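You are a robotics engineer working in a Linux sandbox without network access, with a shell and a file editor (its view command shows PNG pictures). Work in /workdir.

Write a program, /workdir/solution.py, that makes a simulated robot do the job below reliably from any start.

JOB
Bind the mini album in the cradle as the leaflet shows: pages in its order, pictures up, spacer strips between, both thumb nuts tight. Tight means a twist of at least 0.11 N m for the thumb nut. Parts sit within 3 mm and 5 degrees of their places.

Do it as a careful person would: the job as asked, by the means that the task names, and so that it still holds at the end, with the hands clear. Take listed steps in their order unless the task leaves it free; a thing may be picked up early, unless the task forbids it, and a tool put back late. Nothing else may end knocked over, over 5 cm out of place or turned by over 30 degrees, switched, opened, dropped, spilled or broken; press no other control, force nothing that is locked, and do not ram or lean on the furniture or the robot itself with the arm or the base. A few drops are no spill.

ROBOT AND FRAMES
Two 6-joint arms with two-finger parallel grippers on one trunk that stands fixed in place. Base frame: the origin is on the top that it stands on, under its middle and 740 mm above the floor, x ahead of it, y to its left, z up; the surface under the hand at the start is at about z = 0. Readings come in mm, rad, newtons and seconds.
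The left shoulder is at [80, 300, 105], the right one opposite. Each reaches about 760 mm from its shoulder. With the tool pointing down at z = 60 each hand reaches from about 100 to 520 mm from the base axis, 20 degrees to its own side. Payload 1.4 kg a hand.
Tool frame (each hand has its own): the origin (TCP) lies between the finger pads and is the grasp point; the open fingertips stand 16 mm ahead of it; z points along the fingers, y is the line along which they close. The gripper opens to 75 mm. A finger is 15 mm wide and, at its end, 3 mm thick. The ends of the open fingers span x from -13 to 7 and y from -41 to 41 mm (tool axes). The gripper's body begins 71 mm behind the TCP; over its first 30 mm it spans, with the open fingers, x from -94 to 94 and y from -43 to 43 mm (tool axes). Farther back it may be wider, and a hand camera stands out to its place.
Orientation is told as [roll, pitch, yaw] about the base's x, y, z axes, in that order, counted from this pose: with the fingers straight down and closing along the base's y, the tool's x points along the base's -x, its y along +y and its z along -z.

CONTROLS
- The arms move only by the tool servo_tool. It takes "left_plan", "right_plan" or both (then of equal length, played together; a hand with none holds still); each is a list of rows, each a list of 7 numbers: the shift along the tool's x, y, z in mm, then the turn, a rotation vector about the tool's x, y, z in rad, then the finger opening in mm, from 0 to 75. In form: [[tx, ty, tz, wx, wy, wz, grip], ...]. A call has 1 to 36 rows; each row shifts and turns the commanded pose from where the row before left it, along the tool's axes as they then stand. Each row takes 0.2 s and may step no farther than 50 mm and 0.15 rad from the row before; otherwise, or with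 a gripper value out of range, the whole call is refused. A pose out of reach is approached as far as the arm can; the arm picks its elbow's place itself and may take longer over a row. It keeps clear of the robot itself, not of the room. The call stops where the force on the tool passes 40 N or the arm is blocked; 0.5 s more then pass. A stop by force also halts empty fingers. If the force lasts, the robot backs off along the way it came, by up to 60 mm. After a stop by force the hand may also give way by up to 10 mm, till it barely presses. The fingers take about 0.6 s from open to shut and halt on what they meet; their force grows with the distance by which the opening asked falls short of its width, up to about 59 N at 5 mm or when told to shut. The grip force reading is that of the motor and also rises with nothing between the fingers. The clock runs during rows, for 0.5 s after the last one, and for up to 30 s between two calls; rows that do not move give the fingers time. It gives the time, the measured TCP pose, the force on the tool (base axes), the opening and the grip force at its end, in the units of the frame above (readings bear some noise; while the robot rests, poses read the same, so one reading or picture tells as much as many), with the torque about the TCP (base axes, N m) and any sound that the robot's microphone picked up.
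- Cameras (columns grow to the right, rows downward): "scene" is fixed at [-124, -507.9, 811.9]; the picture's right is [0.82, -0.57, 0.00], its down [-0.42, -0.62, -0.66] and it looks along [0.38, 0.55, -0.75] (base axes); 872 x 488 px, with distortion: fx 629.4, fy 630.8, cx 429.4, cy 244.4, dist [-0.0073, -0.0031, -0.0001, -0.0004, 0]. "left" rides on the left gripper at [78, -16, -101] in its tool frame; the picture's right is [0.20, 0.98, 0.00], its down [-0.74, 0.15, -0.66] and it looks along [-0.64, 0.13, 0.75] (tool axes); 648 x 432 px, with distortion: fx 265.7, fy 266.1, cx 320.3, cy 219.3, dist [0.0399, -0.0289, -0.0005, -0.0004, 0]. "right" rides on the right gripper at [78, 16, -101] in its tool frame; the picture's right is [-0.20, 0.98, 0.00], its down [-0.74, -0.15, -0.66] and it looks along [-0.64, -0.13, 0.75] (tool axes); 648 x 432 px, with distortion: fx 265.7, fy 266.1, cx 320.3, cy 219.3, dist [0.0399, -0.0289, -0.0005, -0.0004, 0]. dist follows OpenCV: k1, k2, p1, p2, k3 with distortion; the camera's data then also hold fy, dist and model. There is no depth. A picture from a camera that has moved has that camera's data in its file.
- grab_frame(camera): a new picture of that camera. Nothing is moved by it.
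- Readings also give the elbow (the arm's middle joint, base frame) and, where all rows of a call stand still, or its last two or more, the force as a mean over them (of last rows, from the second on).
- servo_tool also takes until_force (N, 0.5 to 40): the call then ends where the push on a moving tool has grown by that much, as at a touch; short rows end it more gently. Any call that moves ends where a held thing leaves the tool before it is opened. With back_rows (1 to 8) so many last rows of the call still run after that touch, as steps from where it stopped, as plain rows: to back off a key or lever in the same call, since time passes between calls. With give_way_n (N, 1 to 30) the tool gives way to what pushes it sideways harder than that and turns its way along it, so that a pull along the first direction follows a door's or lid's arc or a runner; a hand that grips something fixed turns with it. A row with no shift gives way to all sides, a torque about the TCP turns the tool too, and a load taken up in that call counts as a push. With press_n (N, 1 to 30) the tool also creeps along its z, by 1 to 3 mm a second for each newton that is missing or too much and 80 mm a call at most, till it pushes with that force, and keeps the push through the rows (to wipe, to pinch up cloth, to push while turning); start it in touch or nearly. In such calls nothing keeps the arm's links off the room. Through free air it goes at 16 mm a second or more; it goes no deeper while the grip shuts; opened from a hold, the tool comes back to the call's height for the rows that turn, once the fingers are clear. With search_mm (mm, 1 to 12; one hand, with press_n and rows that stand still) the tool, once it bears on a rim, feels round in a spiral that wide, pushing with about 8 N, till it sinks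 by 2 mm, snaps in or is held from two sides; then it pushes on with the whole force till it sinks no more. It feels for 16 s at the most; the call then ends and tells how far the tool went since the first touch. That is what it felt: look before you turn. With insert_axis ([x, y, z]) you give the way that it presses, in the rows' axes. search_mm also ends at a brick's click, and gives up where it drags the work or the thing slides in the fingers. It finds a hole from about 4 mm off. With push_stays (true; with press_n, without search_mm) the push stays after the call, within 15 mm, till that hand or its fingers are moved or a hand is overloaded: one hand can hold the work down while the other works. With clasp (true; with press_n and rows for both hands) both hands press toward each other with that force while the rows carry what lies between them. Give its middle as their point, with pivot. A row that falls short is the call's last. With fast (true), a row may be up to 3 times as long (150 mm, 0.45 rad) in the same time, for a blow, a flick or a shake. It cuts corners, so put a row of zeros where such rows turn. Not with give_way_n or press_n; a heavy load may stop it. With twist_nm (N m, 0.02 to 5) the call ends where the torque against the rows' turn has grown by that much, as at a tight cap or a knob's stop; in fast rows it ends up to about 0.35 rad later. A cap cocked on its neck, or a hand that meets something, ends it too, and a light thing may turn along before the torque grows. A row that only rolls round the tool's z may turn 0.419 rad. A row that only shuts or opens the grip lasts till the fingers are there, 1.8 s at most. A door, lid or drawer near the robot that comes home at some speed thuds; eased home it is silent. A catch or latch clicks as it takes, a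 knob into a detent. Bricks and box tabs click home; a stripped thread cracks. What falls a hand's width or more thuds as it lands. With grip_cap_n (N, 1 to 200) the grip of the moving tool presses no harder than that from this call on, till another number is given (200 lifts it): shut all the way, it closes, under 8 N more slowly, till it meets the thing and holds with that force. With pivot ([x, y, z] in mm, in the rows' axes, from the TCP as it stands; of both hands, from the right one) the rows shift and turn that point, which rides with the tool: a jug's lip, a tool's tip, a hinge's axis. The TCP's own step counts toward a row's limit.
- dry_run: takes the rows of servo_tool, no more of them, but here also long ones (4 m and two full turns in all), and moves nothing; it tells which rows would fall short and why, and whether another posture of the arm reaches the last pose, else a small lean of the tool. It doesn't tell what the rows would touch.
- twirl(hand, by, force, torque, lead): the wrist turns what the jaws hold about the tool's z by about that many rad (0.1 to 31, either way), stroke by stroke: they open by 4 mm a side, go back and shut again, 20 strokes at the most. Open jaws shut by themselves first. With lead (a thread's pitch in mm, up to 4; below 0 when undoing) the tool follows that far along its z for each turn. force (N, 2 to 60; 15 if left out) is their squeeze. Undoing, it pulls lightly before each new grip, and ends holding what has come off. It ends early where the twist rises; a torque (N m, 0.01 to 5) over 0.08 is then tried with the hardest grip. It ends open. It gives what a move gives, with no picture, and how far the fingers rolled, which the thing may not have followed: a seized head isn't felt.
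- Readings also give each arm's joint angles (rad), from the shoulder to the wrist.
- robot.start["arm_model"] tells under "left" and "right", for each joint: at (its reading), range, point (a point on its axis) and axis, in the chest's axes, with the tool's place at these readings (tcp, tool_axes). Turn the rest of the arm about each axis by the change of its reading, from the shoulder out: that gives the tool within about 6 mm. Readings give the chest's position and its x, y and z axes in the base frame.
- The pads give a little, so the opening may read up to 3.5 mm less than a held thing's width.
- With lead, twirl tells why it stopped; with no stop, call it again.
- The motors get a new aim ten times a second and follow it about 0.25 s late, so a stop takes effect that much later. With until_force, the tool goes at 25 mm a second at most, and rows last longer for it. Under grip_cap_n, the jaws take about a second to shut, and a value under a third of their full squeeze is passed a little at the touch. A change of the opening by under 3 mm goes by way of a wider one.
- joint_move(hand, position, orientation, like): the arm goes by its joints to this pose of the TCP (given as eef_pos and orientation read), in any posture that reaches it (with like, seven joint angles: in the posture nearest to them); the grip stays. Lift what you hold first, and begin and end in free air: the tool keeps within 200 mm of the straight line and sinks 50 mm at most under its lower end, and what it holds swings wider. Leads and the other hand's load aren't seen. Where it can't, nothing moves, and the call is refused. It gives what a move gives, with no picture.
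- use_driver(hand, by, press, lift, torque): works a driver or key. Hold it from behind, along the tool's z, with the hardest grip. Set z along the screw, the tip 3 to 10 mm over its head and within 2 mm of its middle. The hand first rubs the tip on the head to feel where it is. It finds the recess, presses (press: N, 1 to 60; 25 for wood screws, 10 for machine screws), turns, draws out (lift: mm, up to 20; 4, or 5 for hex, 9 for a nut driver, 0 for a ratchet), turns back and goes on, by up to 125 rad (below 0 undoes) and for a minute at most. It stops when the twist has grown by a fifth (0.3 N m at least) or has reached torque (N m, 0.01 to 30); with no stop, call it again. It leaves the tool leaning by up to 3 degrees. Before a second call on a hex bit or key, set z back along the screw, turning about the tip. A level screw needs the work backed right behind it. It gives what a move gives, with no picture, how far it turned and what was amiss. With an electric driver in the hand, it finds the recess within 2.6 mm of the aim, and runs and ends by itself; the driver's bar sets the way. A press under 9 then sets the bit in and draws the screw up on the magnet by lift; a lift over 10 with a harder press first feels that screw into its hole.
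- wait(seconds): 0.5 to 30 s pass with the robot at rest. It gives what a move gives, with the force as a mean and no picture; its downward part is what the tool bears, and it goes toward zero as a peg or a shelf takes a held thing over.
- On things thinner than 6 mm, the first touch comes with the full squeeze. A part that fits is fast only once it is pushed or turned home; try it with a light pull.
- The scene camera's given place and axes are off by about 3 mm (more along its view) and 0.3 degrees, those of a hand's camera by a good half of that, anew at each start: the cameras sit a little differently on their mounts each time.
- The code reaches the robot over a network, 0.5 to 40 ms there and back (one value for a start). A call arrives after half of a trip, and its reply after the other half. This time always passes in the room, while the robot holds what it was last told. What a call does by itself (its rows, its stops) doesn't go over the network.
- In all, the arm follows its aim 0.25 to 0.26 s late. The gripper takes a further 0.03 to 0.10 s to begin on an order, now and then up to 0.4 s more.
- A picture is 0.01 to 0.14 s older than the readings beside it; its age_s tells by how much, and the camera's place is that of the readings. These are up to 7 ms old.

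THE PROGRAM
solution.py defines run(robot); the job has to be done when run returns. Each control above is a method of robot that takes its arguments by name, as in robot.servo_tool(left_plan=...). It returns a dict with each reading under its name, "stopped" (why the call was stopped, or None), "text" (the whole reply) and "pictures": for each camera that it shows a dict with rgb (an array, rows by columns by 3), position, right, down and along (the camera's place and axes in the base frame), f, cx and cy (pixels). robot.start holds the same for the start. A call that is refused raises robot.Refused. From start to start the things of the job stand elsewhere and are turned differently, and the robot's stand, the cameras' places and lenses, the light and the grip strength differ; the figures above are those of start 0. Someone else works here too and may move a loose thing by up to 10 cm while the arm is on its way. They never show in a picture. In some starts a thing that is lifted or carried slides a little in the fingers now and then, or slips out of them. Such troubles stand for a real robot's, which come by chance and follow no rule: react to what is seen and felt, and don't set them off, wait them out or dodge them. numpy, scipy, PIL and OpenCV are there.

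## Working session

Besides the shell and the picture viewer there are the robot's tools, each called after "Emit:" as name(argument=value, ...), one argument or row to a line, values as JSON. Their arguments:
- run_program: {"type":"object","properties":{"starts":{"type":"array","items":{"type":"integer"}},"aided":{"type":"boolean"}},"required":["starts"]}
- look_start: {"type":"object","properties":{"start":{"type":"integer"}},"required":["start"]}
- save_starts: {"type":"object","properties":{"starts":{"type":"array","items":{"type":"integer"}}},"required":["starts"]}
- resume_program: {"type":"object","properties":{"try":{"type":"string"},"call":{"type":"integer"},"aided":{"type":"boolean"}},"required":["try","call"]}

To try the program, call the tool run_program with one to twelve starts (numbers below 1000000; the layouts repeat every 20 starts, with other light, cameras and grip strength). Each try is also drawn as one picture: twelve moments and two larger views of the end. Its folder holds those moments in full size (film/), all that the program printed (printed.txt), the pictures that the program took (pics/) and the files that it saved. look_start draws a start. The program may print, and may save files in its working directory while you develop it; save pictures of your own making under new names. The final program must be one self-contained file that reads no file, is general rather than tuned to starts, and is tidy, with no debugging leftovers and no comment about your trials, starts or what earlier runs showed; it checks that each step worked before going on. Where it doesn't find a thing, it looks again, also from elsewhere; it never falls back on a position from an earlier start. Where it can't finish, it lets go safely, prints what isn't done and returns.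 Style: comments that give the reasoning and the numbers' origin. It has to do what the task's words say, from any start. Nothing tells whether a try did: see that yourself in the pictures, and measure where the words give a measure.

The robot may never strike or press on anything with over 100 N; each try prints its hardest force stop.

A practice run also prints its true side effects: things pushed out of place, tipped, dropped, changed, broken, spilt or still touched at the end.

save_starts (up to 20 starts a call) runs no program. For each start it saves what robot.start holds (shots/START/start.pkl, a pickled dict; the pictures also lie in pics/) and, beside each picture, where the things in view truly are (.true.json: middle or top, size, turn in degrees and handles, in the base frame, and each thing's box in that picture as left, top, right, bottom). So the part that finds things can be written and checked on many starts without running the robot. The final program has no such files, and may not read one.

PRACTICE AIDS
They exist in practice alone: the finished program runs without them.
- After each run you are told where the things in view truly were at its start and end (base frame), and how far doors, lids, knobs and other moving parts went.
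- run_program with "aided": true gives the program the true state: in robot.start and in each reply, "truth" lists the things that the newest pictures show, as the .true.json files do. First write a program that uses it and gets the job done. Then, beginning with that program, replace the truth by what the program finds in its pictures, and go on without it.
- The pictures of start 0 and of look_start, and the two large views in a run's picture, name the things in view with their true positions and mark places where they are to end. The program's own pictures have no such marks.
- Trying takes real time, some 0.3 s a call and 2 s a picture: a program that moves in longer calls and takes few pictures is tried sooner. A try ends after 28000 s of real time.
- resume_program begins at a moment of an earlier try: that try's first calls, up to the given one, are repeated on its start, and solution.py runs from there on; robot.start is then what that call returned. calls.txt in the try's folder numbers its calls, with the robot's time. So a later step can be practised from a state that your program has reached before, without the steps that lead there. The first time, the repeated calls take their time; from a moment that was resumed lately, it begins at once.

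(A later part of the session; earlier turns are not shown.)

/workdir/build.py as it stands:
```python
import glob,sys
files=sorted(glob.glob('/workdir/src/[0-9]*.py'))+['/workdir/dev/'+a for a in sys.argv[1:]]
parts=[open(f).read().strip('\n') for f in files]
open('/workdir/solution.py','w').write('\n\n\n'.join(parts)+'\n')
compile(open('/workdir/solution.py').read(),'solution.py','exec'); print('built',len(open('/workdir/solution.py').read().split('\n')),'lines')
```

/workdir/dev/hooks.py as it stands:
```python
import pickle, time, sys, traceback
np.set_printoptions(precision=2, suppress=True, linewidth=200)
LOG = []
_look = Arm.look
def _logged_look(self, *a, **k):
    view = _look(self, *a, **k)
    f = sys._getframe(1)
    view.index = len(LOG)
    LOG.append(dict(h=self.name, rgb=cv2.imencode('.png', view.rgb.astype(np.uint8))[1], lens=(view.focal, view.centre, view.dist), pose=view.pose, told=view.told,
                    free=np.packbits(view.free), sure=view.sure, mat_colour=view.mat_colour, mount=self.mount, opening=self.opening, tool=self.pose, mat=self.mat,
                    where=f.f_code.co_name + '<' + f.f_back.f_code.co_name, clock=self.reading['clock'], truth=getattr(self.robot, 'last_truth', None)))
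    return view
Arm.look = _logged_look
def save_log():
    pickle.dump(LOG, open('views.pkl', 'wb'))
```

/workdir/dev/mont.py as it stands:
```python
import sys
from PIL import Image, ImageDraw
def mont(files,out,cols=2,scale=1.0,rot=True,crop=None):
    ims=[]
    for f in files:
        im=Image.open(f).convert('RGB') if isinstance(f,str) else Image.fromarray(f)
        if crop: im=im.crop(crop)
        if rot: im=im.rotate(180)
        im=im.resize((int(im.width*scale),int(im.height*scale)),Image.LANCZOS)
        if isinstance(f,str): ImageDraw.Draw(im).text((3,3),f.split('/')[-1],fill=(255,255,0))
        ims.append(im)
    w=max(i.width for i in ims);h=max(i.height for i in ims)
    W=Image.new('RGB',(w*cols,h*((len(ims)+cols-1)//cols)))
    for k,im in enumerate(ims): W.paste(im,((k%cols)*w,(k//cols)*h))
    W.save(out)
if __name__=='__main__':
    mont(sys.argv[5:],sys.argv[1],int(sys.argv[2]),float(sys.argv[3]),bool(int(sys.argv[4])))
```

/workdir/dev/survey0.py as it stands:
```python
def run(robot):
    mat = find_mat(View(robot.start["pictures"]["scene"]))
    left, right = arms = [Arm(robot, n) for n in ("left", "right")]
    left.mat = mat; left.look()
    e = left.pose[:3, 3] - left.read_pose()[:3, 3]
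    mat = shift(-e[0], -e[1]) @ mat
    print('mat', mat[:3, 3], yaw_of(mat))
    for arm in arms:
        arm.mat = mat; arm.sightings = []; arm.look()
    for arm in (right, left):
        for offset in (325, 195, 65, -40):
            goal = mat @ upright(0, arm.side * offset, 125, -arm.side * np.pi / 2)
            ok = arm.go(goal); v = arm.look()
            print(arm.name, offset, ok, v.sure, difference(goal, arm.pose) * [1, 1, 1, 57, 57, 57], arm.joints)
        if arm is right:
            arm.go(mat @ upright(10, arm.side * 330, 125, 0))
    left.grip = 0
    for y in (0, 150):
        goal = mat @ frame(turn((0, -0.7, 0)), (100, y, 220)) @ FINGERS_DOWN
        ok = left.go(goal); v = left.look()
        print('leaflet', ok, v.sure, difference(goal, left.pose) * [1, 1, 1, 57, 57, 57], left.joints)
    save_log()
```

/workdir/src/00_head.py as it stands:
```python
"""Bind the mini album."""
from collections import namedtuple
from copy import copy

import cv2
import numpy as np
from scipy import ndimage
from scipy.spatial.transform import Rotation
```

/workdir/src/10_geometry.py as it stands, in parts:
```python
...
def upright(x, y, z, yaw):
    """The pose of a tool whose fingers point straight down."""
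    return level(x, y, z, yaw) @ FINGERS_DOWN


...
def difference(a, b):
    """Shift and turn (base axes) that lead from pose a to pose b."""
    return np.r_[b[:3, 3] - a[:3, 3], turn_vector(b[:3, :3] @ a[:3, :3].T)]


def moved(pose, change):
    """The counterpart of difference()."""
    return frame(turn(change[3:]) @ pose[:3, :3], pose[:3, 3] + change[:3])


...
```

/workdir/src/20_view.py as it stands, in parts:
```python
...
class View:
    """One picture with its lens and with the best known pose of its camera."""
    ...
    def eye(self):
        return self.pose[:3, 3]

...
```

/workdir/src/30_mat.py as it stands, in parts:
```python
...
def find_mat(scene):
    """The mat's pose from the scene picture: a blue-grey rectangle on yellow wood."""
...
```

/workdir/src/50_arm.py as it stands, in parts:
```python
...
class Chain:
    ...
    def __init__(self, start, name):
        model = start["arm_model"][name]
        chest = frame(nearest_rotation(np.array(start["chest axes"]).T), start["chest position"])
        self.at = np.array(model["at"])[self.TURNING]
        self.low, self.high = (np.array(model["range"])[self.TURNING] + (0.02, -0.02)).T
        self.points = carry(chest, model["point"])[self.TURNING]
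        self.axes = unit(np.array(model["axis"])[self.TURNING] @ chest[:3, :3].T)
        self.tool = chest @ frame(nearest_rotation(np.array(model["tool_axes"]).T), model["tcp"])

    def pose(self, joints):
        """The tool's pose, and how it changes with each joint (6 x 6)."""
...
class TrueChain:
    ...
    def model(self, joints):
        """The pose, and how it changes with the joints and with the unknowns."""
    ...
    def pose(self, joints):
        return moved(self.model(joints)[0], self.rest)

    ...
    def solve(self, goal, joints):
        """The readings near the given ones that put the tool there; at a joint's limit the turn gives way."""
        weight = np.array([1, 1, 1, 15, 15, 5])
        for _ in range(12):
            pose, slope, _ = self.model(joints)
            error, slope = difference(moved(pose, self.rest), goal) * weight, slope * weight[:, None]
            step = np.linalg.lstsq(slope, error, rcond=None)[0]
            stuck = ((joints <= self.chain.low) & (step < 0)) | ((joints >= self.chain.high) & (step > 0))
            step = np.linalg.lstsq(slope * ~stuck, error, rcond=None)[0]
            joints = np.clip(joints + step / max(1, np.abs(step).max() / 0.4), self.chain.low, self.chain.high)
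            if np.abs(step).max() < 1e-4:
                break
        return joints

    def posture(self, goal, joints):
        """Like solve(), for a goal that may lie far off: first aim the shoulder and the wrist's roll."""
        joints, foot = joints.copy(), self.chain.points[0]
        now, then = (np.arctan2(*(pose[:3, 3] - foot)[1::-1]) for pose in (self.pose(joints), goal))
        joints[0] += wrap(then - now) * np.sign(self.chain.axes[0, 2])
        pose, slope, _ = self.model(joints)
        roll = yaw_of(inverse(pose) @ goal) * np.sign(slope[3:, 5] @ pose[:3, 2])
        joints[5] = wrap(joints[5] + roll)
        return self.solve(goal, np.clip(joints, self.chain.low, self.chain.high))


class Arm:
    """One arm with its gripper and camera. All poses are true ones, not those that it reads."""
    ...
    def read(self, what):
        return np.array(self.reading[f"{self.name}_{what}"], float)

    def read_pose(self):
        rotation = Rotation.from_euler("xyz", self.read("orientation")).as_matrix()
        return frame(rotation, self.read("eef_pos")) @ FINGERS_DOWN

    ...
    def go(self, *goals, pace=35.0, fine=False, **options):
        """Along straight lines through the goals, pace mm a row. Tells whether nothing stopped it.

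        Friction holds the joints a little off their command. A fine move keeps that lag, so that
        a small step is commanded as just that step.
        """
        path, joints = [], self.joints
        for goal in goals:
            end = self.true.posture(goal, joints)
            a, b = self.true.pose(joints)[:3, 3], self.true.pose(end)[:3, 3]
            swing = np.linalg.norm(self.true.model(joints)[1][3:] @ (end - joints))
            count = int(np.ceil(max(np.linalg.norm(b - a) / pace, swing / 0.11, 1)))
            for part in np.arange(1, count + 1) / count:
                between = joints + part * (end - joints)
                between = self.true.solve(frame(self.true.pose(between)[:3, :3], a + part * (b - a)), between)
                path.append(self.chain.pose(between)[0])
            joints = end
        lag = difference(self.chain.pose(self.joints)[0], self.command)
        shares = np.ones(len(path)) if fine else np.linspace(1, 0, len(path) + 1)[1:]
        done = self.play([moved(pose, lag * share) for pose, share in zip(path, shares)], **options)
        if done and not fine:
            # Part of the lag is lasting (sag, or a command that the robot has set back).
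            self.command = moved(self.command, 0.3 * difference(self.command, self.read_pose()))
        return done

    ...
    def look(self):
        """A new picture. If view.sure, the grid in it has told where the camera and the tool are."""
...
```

Emit:
run_program(
  starts=[1,14],
  aided=true,
)

```text
start 1: the program crashed; ended at 25 s after 24 calls; force stops 0; side effects: none; picture: runs/005_start1/film.png
truly, at the start (base frame, mm): binding cradle middle [248.0, 68.0, 23.0], turned 171.0 degrees; post cover middle [225.0, -245.0, 42.0], turned -90.0 degrees; spacer strip middle [182.0, -95.0, 22.0], turned -89.0 degrees; album page middle [335.0, 231.0, 23.0], turned -87.0 degrees; spacer strip middle [236.0, -95.0, 22.0], turned -92.0 degrees; album page middle [225.0, 381.0, 23.0], turned -89.0 degrees; spacer strip middle [290.0, -95.0, 22.0], turned -90.0 degrees; album page middle [335.0, 381.0, 23.0], turned -91.0 degrees; spacer strip middle [344.0, -95.0, 22.0], turned -88.0 degrees; album page middle [225.0, 231.0, 23.0], turned -93.0 degrees; spacer strip middle [398.0, -95.0, 22.0], turned -91.0 degrees; patterned cover middle [335.0, -245.0, 22.0], turned -92.0 degrees; thumb nut middle [360.0, 105.0, 14.0], turned 90.0 degrees; thumb nut middle [360.0, 35.0, 14.0], turned 90.0 degrees; drying rest middle [280.0, -245.0, 14.0], turned -90.0 degrees; drying rest middle [280.0, 235.0, 14.0], turned -90.0 degrees
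truly, at the end (base frame, mm): binding cradle middle [248.0, 68.0, 23.0], turned 171.0 degrees; post cover middle [225.0, -245.0, 42.0], turned -90.0 degrees; spacer strip middle [182.0, -95.0, 22.0], turned -89.0 degrees; album page middle [335.0, 231.0, 23.0], turned -87.0 degrees; spacer strip middle [236.0, -95.0, 22.0], turned -92.0 degrees; album page middle [225.0, 381.0, 23.0], turned -89.0 degrees; spacer strip middle [290.0, -95.0, 22.0], turned -90.0 degrees; album page middle [335.0, 381.0, 23.0], turned -91.0 degrees; spacer strip middle [344.0, -95.0, 22.0], turned -88.0 degrees; album page middle [225.0, 231.0, 23.0], turned -93.0 degrees; spacer strip middle [398.0, -95.0, 22.0], turned -91.0 degrees; patterned cover middle [335.0, -245.0, 22.0], turned -92.0 degrees; thumb nut middle [360.0, 105.0, 14.0], turned 90.0 degrees; thumb nut middle [360.0, 35.0, 14.0], turned 90.0 degrees; drying rest middle [280.0, -245.0, 14.0], turned -90.0 degrees; drying rest middle [290.0, -95.0, 14.0], turned -90.0 degrees
mat [290.32  70.16   8.  ] 0.0036854783431197044
right 325 True True [ 1.32 -1.52 -0.79  0.11  0.3  -0.41] [ 0.34 -0.08  1.87  1.36  1.55 -1.17]
right 195 True True [-0.41 -0.96 -0.15  0.35 -0.21  0.4 ] [ 0.74  0.16  1.61  1.36  1.54 -0.78]
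right 65 True True [-1.07 -0.03 -0.04  0.73 -0.45  0.61] [ 0.97  0.58  1.04  1.51  1.54 -0.55]
right -40 True True [17.2  34.57 -7.16 17.98 -9.74  0.35] [ 1.09  0.89  0.53  1.36  1.55 -0.42]
left 325 True True [-0.08 -1.35  0.18  0.06 -0.03  0.45] [-0.2  -0.13  1.91  1.38  1.59 -1.8 ]
left 195 True True [-2.74  2.14  0.07 -0.1   0.1  -0.43] [ 0.33 -0.1   1.89  1.37  1.58 -1.29]
left 65 True True [-0.86 -1.42  0.11 -0.26 -0.27 -0.09] [ 0.74  0.16  1.62  1.37  1.58 -0.87]
left -40 True True [-0.16  0.91 -1.03 -0.16 -0.02 -0.13] [ 0.94  0.47  1.2   1.48  1.57 -0.68]
leaflet True False [-2.15 -0.07 -2.3   0.42  0.61 -0.33] [0.73 0.2  1.28 1.13 2.02 0.56]
leaflet True False [-1.74  1.6  -0.52  0.14  0.23  0.57] [ 0.3  -0.13  1.63  0.98  1.78  0.21]
Traceback (most recent call last):
  File "solution.py", line 764, in run
    save_log()
    ~~~~~~~~^^
  File "solution.py", line 740, in save_log
    pickle.dump(LOG, open('views.pkl', 'wb'))
    ~~~~~~~~~~~^^^^^^^^^^^^^^^^^^^^^^^^^^^^^^
AttributeError: Can't get local object 'Robot.__getattr__.<locals>.call'

start 14: the program crashed; ended at 25 s after 24 calls; force stops 0; side effects: none; picture: runs/005_start14/film.png
truly, at the start (base frame, mm): binding cradle middle [230.0, 20.0, 23.0], turned -90.0 degrees; post cover middle [225.0, -295.0, 42.0], turned -90.0 degrees; spacer strip middle [182.0, -145.0, 22.0], turned -89.0 degrees; album page middle [335.0, 181.0, 23.0], turned -87.0 degrees; spacer strip middle [236.0, -145.0, 22.0], turned -92.0 degrees; album page middle [225.0, 331.0, 23.0], turned -89.0 degrees; spacer strip middle [290.0, -145.0, 22.0], turned -90.0 degrees; album page middle [335.0, 331.0, 23.0], turned -91.0 degrees; spacer strip middle [344.0, -145.0, 22.0], turned -88.0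 degrees; album page middle [225.0, 181.0, 23.0], turned -93.0 degrees; spacer strip middle [398.0, -145.0, 22.0], turned -91.0 degrees; patterned cover middle [335.0, -295.0, 22.0], turned -92.0 degrees; thumb nut middle [360.0, 55.0, 14.0], turned 90.0 degrees; thumb nut middle [342.0, -3.0, 14.0], turned -89.0 degrees; drying rest middle [280.0, -295.0, 14.0], turned -90.0 degrees; drying rest middle [280.0, 335.0, 14.0], turned -90.0 degrees
truly, at the end (base frame, mm): binding cradle middle [230.0, 20.0, 23.0], turned -90.0 degrees; post cover middle [225.0, -295.0, 42.0], turned -90.0 degrees; spacer strip middle [182.0, -145.0, 22.0], turned -89.0 degrees; album page middle [335.0, 181.0, 23.0], turned -87.0 degrees; spacer strip middle [236.0, -145.0, 22.0], turned -92.0 degrees; album page middle [225.0, 331.0, 23.0], turned -89.0 degrees; spacer strip middle [290.0, -145.0, 22.0], turned -90.0 degrees; album page middle [335.0, 331.0, 23.0], turned -91.0 degrees; spacer strip middle [344.0, -145.0, 22.0], turned -88.0 degrees; album page middle [225.0, 181.0, 23.0], turned -93.0 degrees; spacer strip middle [398.0, -145.0, 22.0], turned -91.0 degrees; patterned cover middle [335.0, -295.0, 22.0], turned -92.0 degrees; thumb nut middle [360.0, 55.0, 14.0], turned 90.0 degrees; thumb nut middle [342.0, -3.0, 14.0], turned -89.0 degrees; drying rest middle [280.0, -295.0, 14.0], turned -90.0 degrees; drying rest middle [290.0, -145.0, 14.0], turned -90.0 degrees
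mat [286.38  20.69   8.  ] -0.010899617441320354
right 325 True True [ 0.73  0.39 -0.54  0.13  0.18 -0.89] [ 0.17 -0.09  1.88  1.41  1.57 -1.46]
right 195 True True [-0.92 -1.24  0.41  0.19 -0.04  1.24] [ 0.61  0.09  1.7   1.41  1.57 -1.04]
right 65 True True [-0.71 -1.56 -3.42  0.07 -0.27  0.64] [ 0.89  0.45  1.25  1.49  1.57 -0.75]
right -40 True True [ 0.32 -2.36  0.09  7.2  -4.97  3.14] [ 1.03  0.7   0.81  1.52  1.56 -0.65]
left 325 True True [ 1.54 -1.08  1.37  0.25 -0.08  0.36] [-0.01 -0.16  1.94  1.35  1.57 -1.54]
left 195 True True [-3.73  3.63 -1.4  -0.34  0.26 -0.38] [ 0.5  -0.06  1.85  1.33  1.55 -1.04]
left 65 True True [-0.48 -2.86  0.6  -0.62 -0.19 -0.37] [ 0.85  0.28  1.47  1.37  1.55 -0.69]
left -40 True True [ 0.57  0.72 -2.44 -1.32 -0.99 -0.76] [ 1.01  0.63  0.96  1.5   1.56 -0.54]
leaflet True False [-0.17  0.37 -1.02  0.31  0.21 -0.39] [0.83 0.34 1.08 1.19 2.05 0.73]
leaflet True False [-1.22  0.64 -0.1   0.21  0.22  0.52] [ 0.47 -0.07  1.58  0.99  1.87  0.42]
Traceback (most recent call last):
  File "solution.py", line 764, in run
    save_log()
    ~~~~~~~~^^
  File "solution.py", line 740, in save_log
    pickle.dump(LOG, open('views.pkl', 'wb'))
    ~~~~~~~~~~~^^^^^^^^^^^^^^^^^^^^^^^^^^^^^^
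AttributeError: Can't get local object 'Robot.__getattr__.<locals>.call'
```

```bash
cd /workdir; sed -i "s/, truth=getattr(self.robot, 'last_truth', None)))/))/" dev/hooks.py; cat > /tmp/u.py <<'E'
import sys; sys.path.insert(0,'/workdir/dev')
from lib import *
st=pickle.load(open(f'/workdir/shots/1/start.pkl','rb'))
class Rob:
    start=st
a=Arm(Rob,'right'); a.true.errors[:]=0; a.true.chain.high[3]=3
print('z\\r',list(range(150,540,30)))
for z in (25,40,60,85,105,125,150):
    print(z,np.array([a.true.posture(upright(60+r,-300,z,0),a.joints)[3] for r in range(150,540,30)]))
a=Arm(Rob,'right'); a.true.errors[3]=-.1; a.true.errors[6]=-25
for y in (5,60,110):
    g=upright(290,y,125,np.pi/2); q=a.true.posture(g,a.joints); print(q,difference(g,a.true.pose(q)))
# spread of start errors
for s in range(20):
    st=pickle.load(open(f'/workdir/shots/{s}/start.pkl','rb')); Rob.start=st
    Rob.grab_frame=staticmethod(lambda camera: st)
    mat=find_mat(View(st['pictures']['scene'])); o=[]
    for h in('left','right'):
        a=Arm(Rob,h); a.mat=mat; v=a.look(); o+=[v.sure,np.degrees(a.true.errors[3:6]),(a.pose-a.read_pose())[:2,3]]
    print(s,*o)
E
python /tmp/u.py
```

```text
z\r [150, 180, 210, 240, 270, 300, 330, 360, 390, 420, 450, 480, 510]
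25 [0.94 0.91 0.91 0.92 0.94 0.97 1.02 1.08 1.15 1.25 1.4  1.46 1.47]
40 [1.01 0.98 0.97 0.98 1.   1.03 1.07 1.13 1.21 1.31 1.48 1.51 1.52]
60 [1.09 1.07 1.06 1.06 1.07 1.1  1.15 1.2  1.28 1.39 1.6  1.57 1.57]
85 [1.2  1.17 1.16 1.16 1.17 1.2  1.24 1.3  1.38 1.5  1.81 1.63 1.61]
105 [1.28 1.25 1.24 1.24 1.25 1.28 1.32 1.38 1.46 1.61 1.68 1.66 1.65]
125 [1.36 1.33 1.32 1.32 1.33 1.36 1.4  1.46 1.56 1.79 1.71 1.69 1.68]
150 [1.46 1.43 1.42 1.42 1.43 1.46 1.5  1.58 1.7  1.78 1.75 1.73 1.72]
[ 0.93  0.58  1.06  1.52  1.56 -0.66] [-0.02 -0.03 -0.05  0.06 -0.05  0.03]
[ 1.01  0.71  0.84  1.52  1.56 -0.63] [-0.04 -0.07 -0.09  0.13 -0.1   0.07]
[ 1.05  0.85  0.62  1.31  1.56 -0.52] [21.25 37.75 -3.25  0.37 -0.22  0.01]
0 True [ 3.96 -0.33 -0.41] [-2.57 -4.61] True [-2.87  0.42 -1.07] [-4.5  -4.12]
1 True [-0.85 -0.96  2.11] [-18.1   -4.55] True [-0.63  1.04 -3.05] [-17.22  -3.59]
2 True [-3.23  0.93 -0.27] [-0.75  7.99] True [ 1.04  0.12 -3.16] [-1.58  8.51]
3 True [0.61 0.37 1.44] [0.39 1.16] True [ 0.19  0.42 -1.99] [-0.64  2.36]
4 True [-0.62  1.98 -1.16] [-10.42  -5.54] True [ 1.01 -1.54 -0.41] [-9.55 -5.37]
5 True [ 1.86 -0.62  1.15] [ -4.99 -10.71] True [-3.4  -0.15  2.67] [-1.56 -8.39]
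6 True [-0.54 -1.5   1.69] [-3.81  7.51] True [-0.39 -0.    1.52] [-7.17  8.77]
7 True [-2.07 -0.15 -3.66] [2.98 4.74] True [-0.03  2.6   1.6 ] [2.53 5.24]
8 True [-2.04  1.35 -1.92] [-4.39  1.91] True [-1.67 -0.04  1.2 ] [-6.32  2.7 ]
9 True [ 0.91 -0.18 -2.25] [-5.55  2.45] True [-1.4  -0.64 -2.48] [-4.87  2.1 ]
10 True [-3.09 -0.17  1.67] [4.97 2.22] True [0.81 0.3  2.29] [4.49 3.63]
11 True [ 2.42  2.16 -1.21] [-0.37  0.34] True [ 1.09 -1.55 -1.68] [-5.58  1.11]
12 True [ 1.12 -1.28 -0.31] [-1.3   0.09] True [2.37 1.91 2.96] [-2.07  0.43]
13 True [ 1.95 -2.56  1.47] [-11.08  -6.53] True [-0.37  0.81 -0.68] [-7.14 -5.87]
14 True [ 1.05  0.33 -2.8 ] [-6.   11.03] True [-3.44 -0.56  3.83] [-13.62  11.42]
15 True [-0.21  0.53 -0.21] [-4.49  2.8 ] True [1.02 0.46 0.02] [-1.82  3.48]
16 True [ 1.79 -1.45 -0.14] [3.47 0.83] True [ 2.77  1.04 -0.2 ] [0.97 2.8 ]
17 True [ 1.07  0.01 -0.98] [-0.07 -1.6 ] True [ 1.73 -0.67 -1.91] [-2.71 -1.2 ]
18 True [-3.06 -0.74 -0.55] [-4.67 -1.34] True [-3.25 -0.61  2.34] [-6.63  0.88]
19 True [-0.96  0.73 -4.83] [-10.29  -0.11] True [ 0.11  0.56 -0.93] [-9.85 -0.32]
```

```bash
cd /workdir; cat > /tmp/u.py <<'E'
import json,numpy as np
for s in range(20):
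    T={}
    for c in('scene','left','right'):
        for t in json.load(open(f'/workdir/shots/{s}/pics/000_{c}.true.json'))['things']: T[(t['name'],tuple(t['centre']))]=t
    g=lambda n:[t for t in T.values() if t['name']==n]
    c=g('binding cradle')[0]; p=g('post cover')[0]['centre']
    r=lambda t,sg:int(np.hypot(t['centre'][0]-60,t['centre'][1]-sg*300))
    print(s,'d',p[0]-225,p[1]+295,'cradle',c['centre'][:2],c['yaw'],'rL',r(c,1),'rR',r(c,-1),'nuts',[(t['centre'][:2],r(t,1),r(t,-1)) for t in g('thumb nut')],'strips R',max(r(t,-1) for t in g('spacer strip')),'pages L',max(r(t,1) for t in g('album page')))
E
python /tmp/u.py
```

```text
0 d 0.0 0.0 cradle [230.0, 20.0] -90.0 rL 327 rR 362 nuts [([360.0, 55.0], 387, 464), ([351.0, -30.0], 439, 396)] strips R 371 pages L 299
1 d 0.0 50.0 cradle [248.0, 68.0] 171.0 rL 298 rR 413 nuts [([360.0, 105.0], 357, 504), ([360.0, 35.0], 400, 449)] strips R 395 pages L 286
2 d 0.0 -100.0 cradle [230.0, -80.0] -90.0 rL 416 rR 278 nuts [([351.0, -28.0], 438, 398), ([367.0, -130.0], 528, 350)] strips R 342 pages L 351
3 d 50.0 0.0 cradle [280.0, 20.0] -90.0 rL 356 rR 388 nuts [([410.0, 55.0], 427, 498), ([410.0, -15.0], 470, 451)] strips R 417 pages L 346
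4 d 50.0 50.0 cradle [280.0, 70.0] -90.0 rL 318 rR 430 nuts [([410.0, 105.0], 400, 535), ([391.0, 34.0], 424, 470)] strips R 438 pages L 334
5 d 50.0 50.0 cradle [280.0, 70.0] -90.0 rL 318 rR 430 nuts [([410.0, 105.0], 400, 535), ([410.0, 35.0], 439, 484)] strips R 438 pages L 334
6 d 0.0 0.0 cradle [230.0, 20.0] -90.0 rL 327 rR 362 nuts [([360.0, 55.0], 387, 464), ([365.0, 3.0], 425, 429)] strips R 371 pages L 299
7 d 50.0 0.0 cradle [280.0, 20.0] -90.0 rL 356 rR 388 nuts [([410.0, 55.0], 427, 498), ([423.0, -20.0], 483, 458)] strips R 417 pages L 346
8 d 50.0 50.0 cradle [280.0, 70.0] -90.0 rL 318 rR 430 nuts [([410.0, 105.0], 400, 535), ([410.0, 35.0], 439, 484)] strips R 438 pages L 334
9 d 0.0 -50.0 cradle [230.0, -30.0] -90.0 rL 371 rR 319 nuts [([360.0, 5.0], 420, 427), ([360.0, -65.0], 472, 381)] strips R 353 pages L 322
10 d 0.0 0.0 cradle [230.0, 20.0] -90.0 rL 327 rR 362 nuts [([360.0, 55.0], 387, 464), ([374.0, -17.0], 446, 422)] strips R 371 pages L 299
11 d 0.0 0.0 cradle [230.0, 20.0] -90.0 rL 327 rR 362 nuts [([360.0, 55.0], 387, 464), ([360.0, -15.0], 435, 413)] strips R 371 pages L 299
12 d 0.0 0.0 cradle [240.0, 9.0] 165.0 rL 342 rR 357 nuts [([360.0, 55.0], 387, 464), ([360.0, -15.0], 435, 413)] strips R 371 pages L 299
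13 d 50.0 50.0 cradle [266.0, 68.0] -67.0 rL 310 rR 421 nuts [([410.0, 105.0], 400, 535), ([421.0, 45.0], 441, 499)] strips R 438 pages L 334
14 d 0.0 0.0 cradle [230.0, 20.0] -90.0 rL 327 rR 362 nuts [([360.0, 55.0], 387, 464), ([342.0, -3.0], 413, 409)] strips R 371 pages L 299
15 d 0.0 50.0 cradle [234.0, 51.0] 12.0 rL 303 rR 391 nuts [([360.0, 105.0], 357, 504), ([360.0, 35.0], 400, 449)] strips R 395 pages L 286
16 d 0.0 0.0 cradle [230.0, 20.0] -90.0 rL 327 rR 362 nuts [([360.0, 55.0], 387, 464), ([360.0, -15.0], 435, 413)] strips R 371 pages L 299
17 d 0.0 0.0 cradle [230.0, 20.0] -90.0 rL 327 rR 362 nuts [([368.0, 65.0], 387, 477), ([372.0, 3.0], 430, 434)] strips R 371 pages L 299
18 d 0.0 0.0 cradle [230.0, 20.0] -90.0 rL 327 rR 362 nuts [([360.0, 55.0], 387, 464), ([360.0, -15.0], 435, 413)] strips R 371 pages L 299
19 d 0.0 0.0 cradle [228.0, 38.0] -4.0 rL 311 rR 377 nuts [([345.0, 71.0], 365, 467), ([360.0, -15.0], 435, 413)] strips R 371 pages L 299
```

```bash
cd /workdir; python - <<'E'
s=open('src/50_arm.py').read()
a=s.index('        weight = np.array([1, 1, 1, 15, 15, 5])'); b=s.index('    def posture(')
s=s[:a]+'''        weight = np.array([1, 1, 1, 40, 40, 10])
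        for _ in range(25):
            pose, slope, _ = self.model(joints)
            error = difference(moved(pose, self.rest), goal) * weight
            # The rows below the slope damp the step, which a nearly straight elbow would blow up.
            low, high = np.maximum(self.chain.low - joints, -0.25), np.minimum(self.chain.high - joints, 0.25)
            step = lsq_linear(np.vstack([slope * weight[:, None], 4 * np.eye(6)]), np.r_[error, np.zeros(6)],
                              (low, high), method="bvls").x
            joints = joints + step
            if np.abs(step).max() < 2e-4:
                break
        return joints

'''+s[b:]
s=s.replace('''        self.low, self.high = (np.array(model["range"])[self.TURNING] + (0.02, -0.02)).T
''','''        self.low, self.high = (np.array(model["range"])[self.TURNING] + (0.02, -0.02)).T
        self.low[2] = 0.45  # with the elbow straighter than this, the arm is hard to steer
''')
s=s.replace('''                between = joints + part * (end - joints)
''','''                between = np.clip(joints + part * (end - joints), self.chain.low, self.chain.high)
''')
open('src/50_arm.py','w').write(s)
E
sed -i 's/^from scipy import ndimage/from scipy import ndimage\nfrom scipy.optimize import lsq_linear/' src/00_head.py
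cat > /tmp/u.py <<'E'
import sys,time; sys.path.insert(0,'/workdir/dev')
from lib import *
st=pickle.load(open(f'/workdir/shots/1/start.pkl','rb'))
class Rob:
    start=st
a=Arm(Rob,'right'); a.true.errors[:]=0
for z in (25,40,60,85,105,125,150):
    r=400
    while True:
        g=upright(60+r,-300,z,0); q=a.true.posture(g,a.joints)
        if np.abs(difference(g,a.true.pose(q))[3:]).max()>.005: break
        r+=3
    print(z,r,q)
a=Arm(Rob,'right'); a.true.errors[3]=-.1; a.true.errors[6]=-25
for y in (5,60,110,160):
    t=time.time(); g=upright(290,y,125,np.pi/2); q=a.true.posture(g,a.joints); print(q,difference(g,a.true.pose(q)),time.time()-t)
E
python /tmp/u.py; sed -i 's/(325, 195, 65, -40)/(325, 195, 80)/' dev/survey0.py; python build.py hooks.py survey0.py
```

```text
25 466 [-0.    1.14  0.48  1.52  1.57 -0.  ]
40 457 [-0.    1.07  0.55  1.52  1.57 -0.  ]
60 445 [-0.    0.98  0.64  1.52  1.57 -0.  ]
85 427 [-0.    0.86  0.75  1.52  1.57 -0.  ]
105 406 [-0.    0.75  0.86  1.52  1.57 -0.  ]
125 400 [-0.    0.69  0.89  1.52  1.57  0.  ]
150 400 [-0.    0.63  0.88  1.52  1.57  0.  ]
[ 0.94  0.57  1.06  1.52  1.56 -0.68] [-0.13 -0.18 -0.33  0.06 -0.05  0.05] 0.003081083297729492
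[ 1.01  0.7   0.85  1.52  1.56 -0.67] [-0.3  -0.46 -0.63  0.13 -0.09  0.11] 0.0059337615966796875
[ 1.06  0.83  0.62  1.52  1.55 -0.69] [-0.51 -0.89 -0.91  0.21 -0.14  0.18] 0.015876054763793945
[ 1.12  0.94  0.45  1.46  1.57 -0.71] [-1.8  -0.64 -0.35  0.31 -0.22  0.26] 0.015344619750976562
built 768 lines
```

Emit:
run_program(
  starts=[1,2,13,14,19,27],
  aided=true,
)

```text
start 1: the program ran to its end; ended at 22 s after 20 calls; force stops 0; side effects: none; picture: runs/006_start1/film.png
truly, at the start (base frame, mm): binding cradle middle [248.0, 68.0, 23.0], turned 171.0 degrees; post cover middle [225.0, -245.0, 42.0], turned -90.0 degrees; spacer strip middle [182.0, -95.0, 22.0], turned -89.0 degrees; album page middle [335.0, 231.0, 23.0], turned -87.0 degrees; spacer strip middle [236.0, -95.0, 22.0], turned -92.0 degrees; album page middle [225.0, 381.0, 23.0], turned -89.0 degrees; spacer strip middle [290.0, -95.0, 22.0], turned -90.0 degrees; album page middle [335.0, 381.0, 23.0], turned -91.0 degrees; spacer strip middle [344.0, -95.0, 22.0], turned -88.0 degrees; album page middle [225.0, 231.0, 23.0], turned -93.0 degrees; spacer strip middle [398.0, -95.0, 22.0], turned -91.0 degrees; patterned cover middle [335.0, -245.0, 22.0], turned -92.0 degrees; thumb nut middle [360.0, 105.0, 14.0], turned 90.0 degrees; thumb nut middle [360.0, 35.0, 14.0], turned 90.0 degrees; drying rest middle [280.0, -245.0, 14.0], turned -90.0 degrees; drying rest middle [280.0, 235.0, 14.0], turned -90.0 degrees
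truly, at the end (base frame, mm): binding cradle middle [248.0, 68.0, 23.0], turned 171.0 degrees; post cover middle [225.0, -245.0, 42.0], turned -90.0 degrees; spacer strip middle [182.0, -95.0, 22.0], turned -89.0 degrees; album page middle [335.0, 231.0, 23.0], turned -87.0 degrees; spacer strip middle [236.0, -95.0, 22.0], turned -92.0 degrees; album page middle [225.0, 381.0, 23.0], turned -89.0 degrees; spacer strip middle [290.0, -95.0, 22.0], turned -90.0 degrees; album page middle [335.0, 381.0, 23.0], turned -91.0 degrees; spacer strip middle [344.0, -95.0, 22.0], turned -88.0 degrees; album page middle [225.0, 231.0, 23.0], turned -93.0 degrees; spacer strip middle [398.0, -95.0, 22.0], turned -91.0 degrees; patterned cover middle [335.0, -245.0, 22.0], turned -92.0 degrees; thumb nut middle [360.0, 105.0, 14.0], turned 90.0 degrees; thumb nut middle [360.0, 35.0, 14.0], turned 90.0 degrees; drying rest middle [280.0, -245.0, 14.0], turned -90.0 degrees; drying rest middle [290.0, -95.0, 14.0], turned -90.0 degrees
mat [290.32  70.16   8.  ] 0.0036854783431197044
right 325 True True [ 0.99 -1.03 -0.92  0.07  0.16 -0.5 ] [ 0.34 -0.08  1.88  1.36  1.55 -1.16]
right 195 True True [-0.03 -1.3  -0.82  0.1  -0.07  0.41] [ 0.74  0.17  1.61  1.37  1.54 -0.78]
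right 80 True True [-1.88  1.01  0.01  0.1  -0.14  0.63] [ 0.95  0.53  1.11  1.5   1.54 -0.56]
left 325 True True [ 0.53 -0.84 -1.31  0.1  -0.25  0.45] [-0.2  -0.13  1.92  1.37  1.59 -1.8 ]
left 195 True True [-1.02  0.23  0.9  -0.19  0.07 -0.22] [ 0.34 -0.09  1.88  1.38  1.58 -1.28]
left 80 True True [-1.4  -0.43 -0.52  0.14  0.21 -0.35] [ 0.7   0.12  1.66  1.38  1.58 -0.91]
leaflet True False [-1.78  1.34 -0.67  0.39  0.6  -0.36] [0.73 0.19 1.27 1.13 2.01 0.56]
leaflet True False [-2.6   1.69 -1.31 -0.13  0.16  0.75] [ 0.3  -0.14  1.64  0.98  1.78  0.21]

start 2: the program ran to its end; ended at 22 s after 20 calls; force stops 0; side effects: none; picture: runs/006_start2/film.png
truly, at the start (base frame, mm): binding cradle middle [230.0, -80.0, 23.0], turned -90.0 degrees; post cover middle [225.0, -395.0, 42.0], turned -90.0 degrees; spacer strip middle [182.0, -245.0, 22.0], turned -89.0 degrees; album page middle [335.0, 81.0, 23.0], turned -87.0 degrees; spacer strip middle [236.0, -245.0, 22.0], turned -92.0 degrees; album page middle [225.0, 231.0, 23.0], turned -89.0 degrees; spacer strip middle [290.0, -245.0, 22.0], turned -90.0 degrees; album page middle [335.0, 231.0, 23.0], turned -91.0 degrees; spacer strip middle [344.0, -245.0, 22.0], turned -88.0 degrees; album page middle [225.0, 81.0, 23.0], turned -93.0 degrees; spacer strip middle [398.0, -245.0, 22.0], turned -91.0 degrees; patterned cover middle [335.0, -395.0, 22.0], turned -92.0 degrees; thumb nut middle [351.0, -28.0, 14.0], turned 14.0 degrees; thumb nut middle [367.0, -130.0, 14.0], turned -36.0 degrees; drying rest middle [290.0, -245.0, 14.0], turned -90.0 degrees; drying rest middle [280.0, 235.0, 14.0], turned -90.0 degrees
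truly, at the end (base frame, mm): binding cradle middle [230.0, -80.0, 23.0], turned -90.0 degrees; post cover middle [225.0, -395.0, 42.0], turned -90.0 degrees; spacer strip middle [182.0, -245.0, 22.0], turned -89.0 degrees; album page middle [335.0, 81.0, 23.0], turned -87.0 degrees; spacer strip middle [236.0, -245.0, 22.0], turned -92.0 degrees; album page middle [225.0, 231.0, 23.0], turned -89.0 degrees; spacer strip middle [290.0, -245.0, 22.0], turned -90.0 degrees; album page middle [335.0, 231.0, 23.0], turned -91.0 degrees; spacer strip middle [344.0, -245.0, 22.0], turned -88.0 degrees; album page middle [225.0, 81.0, 23.0], turned -93.0 degrees; spacer strip middle [398.0, -245.0, 22.0], turned -91.0 degrees; patterned cover middle [335.0, -395.0, 22.0], turned -92.0 degrees; thumb nut middle [351.0, -28.0, 14.0], turned 14.0 degrees; thumb nut middle [367.0, -130.0, 14.0], turned -36.0 degrees; drying rest middle [280.0, -395.0, 14.0], turned -90.0 degrees; drying rest middle [290.0, -245.0, 14.0], turned -90.0 degrees
mat [288.9  -79.23   8.  ] -0.00048058588954501497
right 325 True True [ 0.1   2.57 -0.67  0.15 -0.07 -0.33] [-0.27 -0.15  1.93  1.34  1.57 -1.76]
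right 195 True True [ 0.49 -0.58 -0.68  0.14 -0.05  0.35] [ 0.28 -0.14  1.92  1.34  1.56 -1.22]
right 80 True True [ 0.46  0.42 -0.32  0.04 -0.13  0.37] [ 0.68  0.06  1.72  1.33  1.56 -0.82]
left 325 True True [ 3.22  0.94  0.74  0.21 -0.24  1.05] [ 0.37 -0.03  1.82  1.4   1.55 -1.2 ]
left 195 True True [ 4.01  1.65 -0.99 -0.4  -0.28 -0.71] [ 0.73  0.23  1.54  1.42  1.54 -0.85]
left 80 True True [ 0.89 -0.23 -0.1  -2.34 -1.65 -1.68] [ 0.95  0.56  1.07  1.52  1.53 -0.66]
leaflet True False [ -2.47   0.69  -2.01  -1.2   -1.34 -10.95] [0.93 0.74 0.47 1.4  1.99 0.6 ]
leaflet True False [ 0.83  0.89 -2.24  0.22 -0.23  0.37] [0.69 0.21 1.27 1.14 1.98 0.57]

start 13: the program ran to its end; ended at 23 s after 20 calls; force stops 0; side effects: none; picture: runs/006_start13/film.png
truly, at the start (base frame, mm): binding cradle middle [266.0, 68.0, 23.0], turned -67.0 degrees; post cover middle [275.0, -245.0, 42.0], turned -90.0 degrees; spacer strip middle [232.0, -95.0, 22.0], turned -89.0 degrees; album page middle [385.0, 231.0, 23.0], turned -87.0 degrees; spacer strip middle [286.0, -95.0, 22.0], turned -92.0 degrees; album page middle [275.0, 381.0, 23.0], turned -89.0 degrees; spacer strip middle [340.0, -95.0, 22.0], turned -90.0 degrees; album page middle [385.0, 381.0, 23.0], turned -91.0 degrees; spacer strip middle [394.0, -95.0, 22.0], turned -88.0 degrees; album page middle [275.0, 231.0, 23.0], turned -93.0 degrees; spacer strip middle [448.0, -95.0, 22.0], turned -91.0 degrees; patterned cover middle [385.0, -245.0, 22.0], turned -92.0 degrees; thumb nut middle [410.0, 105.0, 14.0], turned 90.0 degrees; thumb nut middle [421.0, 45.0, 14.0], turned -172.0 degrees; drying rest middle [330.0, 235.0, 14.0], turned -90.0 degrees; drying rest middle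 [330.0, -245.0, 14.0], turned -90.0 degrees
truly, at the end (base frame, mm): binding cradle middle [266.0, 68.0, 23.0], turned -67.0 degrees; post cover middle [275.0, -245.0, 42.0], turned -90.0 degrees; spacer strip middle [232.0, -95.0, 22.0], turned -89.0 degrees; album page middle [385.0, 231.0, 23.0], turned -87.0 degrees; spacer strip middle [286.0, -95.0, 22.0], turned -92.0 degrees; album page middle [275.0, 381.0, 23.0], turned -89.0 degrees; spacer strip middle [340.0, -95.0, 22.0], turned -90.0 degrees; album page middle [385.0, 381.0, 23.0], turned -91.0 degrees; spacer strip middle [394.0, -95.0, 22.0], turned -88.0 degrees; album page middle [275.0, 231.0, 23.0], turned -93.0 degrees; spacer strip middle [448.0, -95.0, 22.0], turned -91.0 degrees; patterned cover middle [385.0, -245.0, 22.0], turned -92.0 degrees; thumb nut middle [410.0, 105.0, 14.0], turned 90.0 degrees; thumb nut middle [421.0, 45.0, 14.0], turned -172.0 degrees; drying rest middle [330.0, -245.0, 14.0], turned -90.0 degrees; drying rest middle [340.0, -95.0, 14.0], turned -90.0 degrees
mat [341.7   69.89   8.  ] 0.0049845430420896964
right 325 True True [-0.72 -3.53  0.    0.04  0.8  -0.67] [ 0.29  0.09  1.7   1.36  1.55 -1.27]
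right 195 True True [ 2.01  2.23  1.12  0.37 -0.5   0.91] [ 0.66  0.32  1.41  1.4   1.55 -0.92]
right 80 True True [-0.57 -0.27 -1.13  1.99 -1.89  2.21] [ 0.87  0.62  0.96  1.5   1.55 -0.73]
left 325 True True [ 0.26 -3.43 -1.22 -0.32  0.26  0.36] [-0.15  0.01  1.77  1.31  1.62 -1.75]
left 195 True True [-2.11  1.19  0.72 -0.35 -0.25 -0.2 ] [ 0.31  0.03  1.75  1.31  1.61 -1.29]
left 80 True True [ 2.35 -1.3  -0.87 -0.02 -0.12 -0.03] [ 0.64  0.26  1.5   1.34  1.61 -0.96]
leaflet True False [-1.18  1.56 -2.07  0.42  0.6  -0.08] [0.68 0.32 1.12 1.09 2.02 0.53]
leaflet True False [-1.57  2.4  -0.69  0.2   0.41  0.23] [0.28 0.01 1.5  0.92 1.79 0.2 ]

start 14: the program ran to its end; ended at 22 s after 20 calls; force stops 0; side effects: none; picture: runs/006_start14/film.png
truly, at the start (base frame, mm): binding cradle middle [230.0, 20.0, 23.0], turned -90.0 degrees; post cover middle [225.0, -295.0, 42.0], turned -90.0 degrees; spacer strip middle [182.0, -145.0, 22.0], turned -89.0 degrees; album page middle [335.0, 181.0, 23.0], turned -87.0 degrees; spacer strip middle [236.0, -145.0, 22.0], turned -92.0 degrees; album page middle [225.0, 331.0, 23.0], turned -89.0 degrees; spacer strip middle [290.0, -145.0, 22.0], turned -90.0 degrees; album page middle [335.0, 331.0, 23.0], turned -91.0 degrees; spacer strip middle [344.0, -145.0, 22.0], turned -88.0 degrees; album page middle [225.0, 181.0, 23.0], turned -93.0 degrees; spacer strip middle [398.0, -145.0, 22.0], turned -91.0 degrees; patterned cover middle [335.0, -295.0, 22.0], turned -92.0 degrees; thumb nut middle [360.0, 55.0, 14.0], turned 90.0 degrees; thumb nut middle [342.0, -3.0, 14.0], turned -89.0 degrees; drying rest middle [280.0, -295.0, 14.0], turned -90.0 degrees; drying rest middle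 [280.0, 335.0, 14.0], turned -90.0 degrees
truly, at the end (base frame, mm): binding cradle middle [230.0, 20.0, 23.0], turned -90.0 degrees; post cover middle [225.0, -295.0, 42.0], turned -90.0 degrees; spacer strip middle [182.0, -145.0, 22.0], turned -89.0 degrees; album page middle [335.0, 181.0, 23.0], turned -87.0 degrees; spacer strip middle [236.0, -145.0, 22.0], turned -92.0 degrees; album page middle [225.0, 331.0, 23.0], turned -89.0 degrees; spacer strip middle [290.0, -145.0, 22.0], turned -90.0 degrees; album page middle [335.0, 331.0, 23.0], turned -91.0 degrees; spacer strip middle [344.0, -145.0, 22.0], turned -88.0 degrees; album page middle [225.0, 181.0, 23.0], turned -93.0 degrees; spacer strip middle [398.0, -145.0, 22.0], turned -91.0 degrees; patterned cover middle [335.0, -295.0, 22.0], turned -92.0 degrees; thumb nut middle [360.0, 55.0, 14.0], turned 90.0 degrees; thumb nut middle [342.0, -3.0, 14.0], turned -89.0 degrees; drying rest middle [280.0, -295.0, 14.0], turned -90.0 degrees; drying rest middle [290.0, -145.0, 14.0], turned -90.0 degrees
mat [286.39  20.68   8.  ] -0.010899617441320354
right 325 True True [ 0.39  0.38  0.08  0.11  0.22 -0.84] [ 0.17 -0.09  1.88  1.41  1.57 -1.45]
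right 195 True True [-0.63 -0.65  0.18  0.    0.23  1.06] [ 0.61  0.1   1.69  1.41  1.57 -1.04]
right 80 True True [-1.01 -1.49 -1.45  0.12 -0.23  0.44] [ 0.86  0.4   1.31  1.48  1.57 -0.77]
left 325 True True [ 1.39 -0.95  0.08  0.22 -0.11  0.54] [-0.01 -0.16  1.94  1.35  1.57 -1.54]
left 195 True True [-1.39  3.1   1.11 -0.36  0.05 -0.49] [ 0.5  -0.05  1.84  1.34  1.55 -1.04]
left 80 True True [-2.77 -2.   -1.39 -0.41 -0.1  -0.4 ] [ 0.82  0.23  1.54  1.36  1.55 -0.72]
leaflet True False [-0.33 -0.99 -1.49  0.17  0.32 -0.22] [0.83 0.35 1.07 1.2  2.05 0.73]
leaflet True False [ 0.78  1.27 -1.12 -0.14 -0.01  0.35] [ 0.46 -0.07  1.58  0.98  1.86  0.41]

start 19: the program ran to its end; ended at 22 s after 20 calls; force stops 0; side effects: none; picture: runs/006_start19/film.png
truly, at the start (base frame, mm): binding cradle middle [228.0, 38.0, 23.0], turned -4.0 degrees; post cover middle [225.0, -295.0, 42.0], turned -90.0 degrees; spacer strip middle [182.0, -145.0, 22.0], turned -89.0 degrees; album page middle [335.0, 181.0, 23.0], turned -87.0 degrees; spacer strip middle [236.0, -145.0, 22.0], turned -92.0 degrees; album page middle [225.0, 331.0, 23.0], turned -89.0 degrees; spacer strip middle [290.0, -145.0, 22.0], turned -90.0 degrees; album page middle [335.0, 331.0, 23.0], turned -91.0 degrees; spacer strip middle [344.0, -145.0, 22.0], turned -88.0 degrees; album page middle [225.0, 181.0, 23.0], turned -93.0 degrees; spacer strip middle [398.0, -145.0, 22.0], turned -91.0 degrees; patterned cover middle [335.0, -295.0, 22.0], turned -92.0 degrees; thumb nut middle [345.0, 71.0, 14.0], turned 131.0 degrees; thumb nut middle [360.0, -15.0, 14.0], turned 90.0 degrees; drying rest middle [280.0, -295.0, 14.0], turned -90.0 degrees; drying rest middle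 [280.0, 335.0, 14.0], turned -90.0 degrees
truly, at the end (base frame, mm): binding cradle middle [228.0, 38.0, 23.0], turned -4.0 degrees; post cover middle [225.0, -295.0, 42.0], turned -90.0 degrees; spacer strip middle [182.0, -145.0, 22.0], turned -89.0 degrees; album page middle [335.0, 181.0, 23.0], turned -87.0 degrees; spacer strip middle [236.0, -145.0, 22.0], turned -92.0 degrees; album page middle [225.0, 331.0, 23.0], turned -89.0 degrees; spacer strip middle [290.0, -145.0, 22.0], turned -90.0 degrees; album page middle [335.0, 331.0, 23.0], turned -91.0 degrees; spacer strip middle [344.0, -145.0, 22.0], turned -88.0 degrees; album page middle [225.0, 181.0, 23.0], turned -93.0 degrees; spacer strip middle [398.0, -145.0, 22.0], turned -91.0 degrees; patterned cover middle [335.0, -295.0, 22.0], turned -92.0 degrees; thumb nut middle [345.0, 71.0, 14.0], turned 131.0 degrees; thumb nut middle [360.0, -15.0, 14.0], turned 90.0 degrees; drying rest middle [280.0, -295.0, 14.0], turned -90.0 degrees; drying rest middle [290.0, -145.0, 14.0], turned -90.0 degrees
mat [290.7   19.47   8.  ] 0.0008912156437658448
right 325 True True [ 2.55 -0.62 -0.33  0.06  0.42 -0.37] [ 0.15 -0.14  1.92  1.36  1.55 -1.4 ]
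right 195 True True [-1.59  1.44  1.06 -0.08  0.01  0.39] [ 0.63  0.04  1.74  1.35  1.55 -0.93]
right 80 True True [-0.47  0.6  -0.59  0.07 -0.27  0.43] [ 0.89  0.34  1.38  1.4   1.54 -0.67]
left 325 True True [ 1.62 -2.32  0.74  0.19  0.27  0.27] [-0.02 -0.13  1.92  1.38  1.55 -1.48]
left 195 True True [-0.44  3.15 -0.34 -0.26 -0.1  -0.17] [ 0.47 -0.03  1.83  1.36  1.55 -1.  ]
left 80 True True [ 1.59 -0.32  0.66 -0.41 -0.22 -0.29] [ 0.79  0.24  1.52  1.39  1.54 -0.69]
leaflet True False [-0.42  0.24  0.32  0.19  0.31 -0.24] [0.81 0.35 1.07 1.22 2.03 0.77]
leaflet True False [ 0.05  0.56 -1.15  0.13  0.43  0.55] [ 0.44 -0.05  1.56  1.01  1.84  0.46]

start 27: the program ran to its end; ended at 23 s after 20 calls; force stops 0; side effects: none; picture: runs/006_start27/film.png
truly, at the start (base frame, mm): binding cradle middle [280.0, 20.0, 23.0], turned -90.0 degrees; post cover middle [275.0, -295.0, 42.0], turned -90.0 degrees; spacer strip middle [232.0, -145.0, 22.0], turned -89.0 degrees; album page middle [385.0, 181.0, 23.0], turned -87.0 degrees; spacer strip middle [286.0, -145.0, 22.0], turned -92.0 degrees; album page middle [275.0, 331.0, 23.0], turned -89.0 degrees; spacer strip middle [340.0, -145.0, 22.0], turned -90.0 degrees; album page middle [385.0, 331.0, 23.0], turned -91.0 degrees; spacer strip middle [394.0, -145.0, 22.0], turned -88.0 degrees; album page middle [275.0, 181.0, 23.0], turned -93.0 degrees; spacer strip middle [448.0, -145.0, 22.0], turned -91.0 degrees; patterned cover middle [385.0, -295.0, 22.0], turned -92.0 degrees; thumb nut middle [410.0, 55.0, 14.0], turned 90.0 degrees; thumb nut middle [423.0, -20.0, 14.0], turned 135.0 degrees; drying rest middle [330.0, -295.0, 14.0], turned -90.0 degrees; drying rest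 middle [330.0, 335.0, 14.0], turned -90.0 degrees
truly, at the end (base frame, mm): binding cradle middle [280.0, 20.0, 23.0], turned -90.0 degrees; post cover middle [275.0, -295.0, 42.0], turned -90.0 degrees; spacer strip middle [232.0, -145.0, 22.0], turned -89.0 degrees; album page middle [385.0, 181.0, 23.0], turned -87.0 degrees; spacer strip middle [286.0, -145.0, 22.0], turned -92.0 degrees; album page middle [275.0, 331.0, 23.0], turned -89.0 degrees; spacer strip middle [340.0, -145.0, 22.0], turned -90.0 degrees; album page middle [385.0, 331.0, 23.0], turned -91.0 degrees; spacer strip middle [394.0, -145.0, 22.0], turned -88.0 degrees; album page middle [275.0, 181.0, 23.0], turned -93.0 degrees; spacer strip middle [448.0, -145.0, 22.0], turned -91.0 degrees; patterned cover middle [385.0, -295.0, 22.0], turned -92.0 degrees; thumb nut middle [410.0, 55.0, 14.0], turned 90.0 degrees; thumb nut middle [423.0, -20.0, 14.0], turned 135.0 degrees; drying rest middle [330.0, -295.0, 14.0], turned -90.0 degrees; drying rest middle [340.0, -145.0, 14.0], turned -90.0 degrees
mat [339.79  19.98   8.  ] -0.002614405074268542
right 325 True True [-0.89 -2.78 -0.23 -0.13 -0.07 -0.68] [ 0.11  0.04  1.75  1.35  1.52 -1.47]
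right 195 True True [ 1.04  0.48  2.63  0.43 -0.53  0.57] [ 0.52  0.2   1.55  1.37  1.51 -1.08]
right 80 True True [-0.6  -0.55  0.57  0.27 -0.09  0.34] [ 0.77  0.5   1.16  1.48  1.5  -0.83]
left 325 True True [ 1.39 -2.96  1.62 -0.13  0.02  0.21] [-0.01  0.07  1.72  1.39  1.57 -1.5 ]
left 195 True True [-2.36  1.3   0.09 -0.43 -0.28 -0.34] [ 0.41  0.15  1.64  1.39  1.57 -1.1 ]
left 80 True True [ 0.47  1.86 -0.39 -0.43 -0.2  -0.22] [ 0.69  0.41  1.31  1.46  1.57 -0.82]
leaflet True False [-1.3  -0.52 -2.66  0.26  0.65 -0.19] [0.72 0.55 0.79 1.28 2.   0.66]
leaflet True False [-1.51  1.9   0.07  0.28  0.35  0.47] [0.38 0.13 1.37 1.02 1.82 0.37]
```

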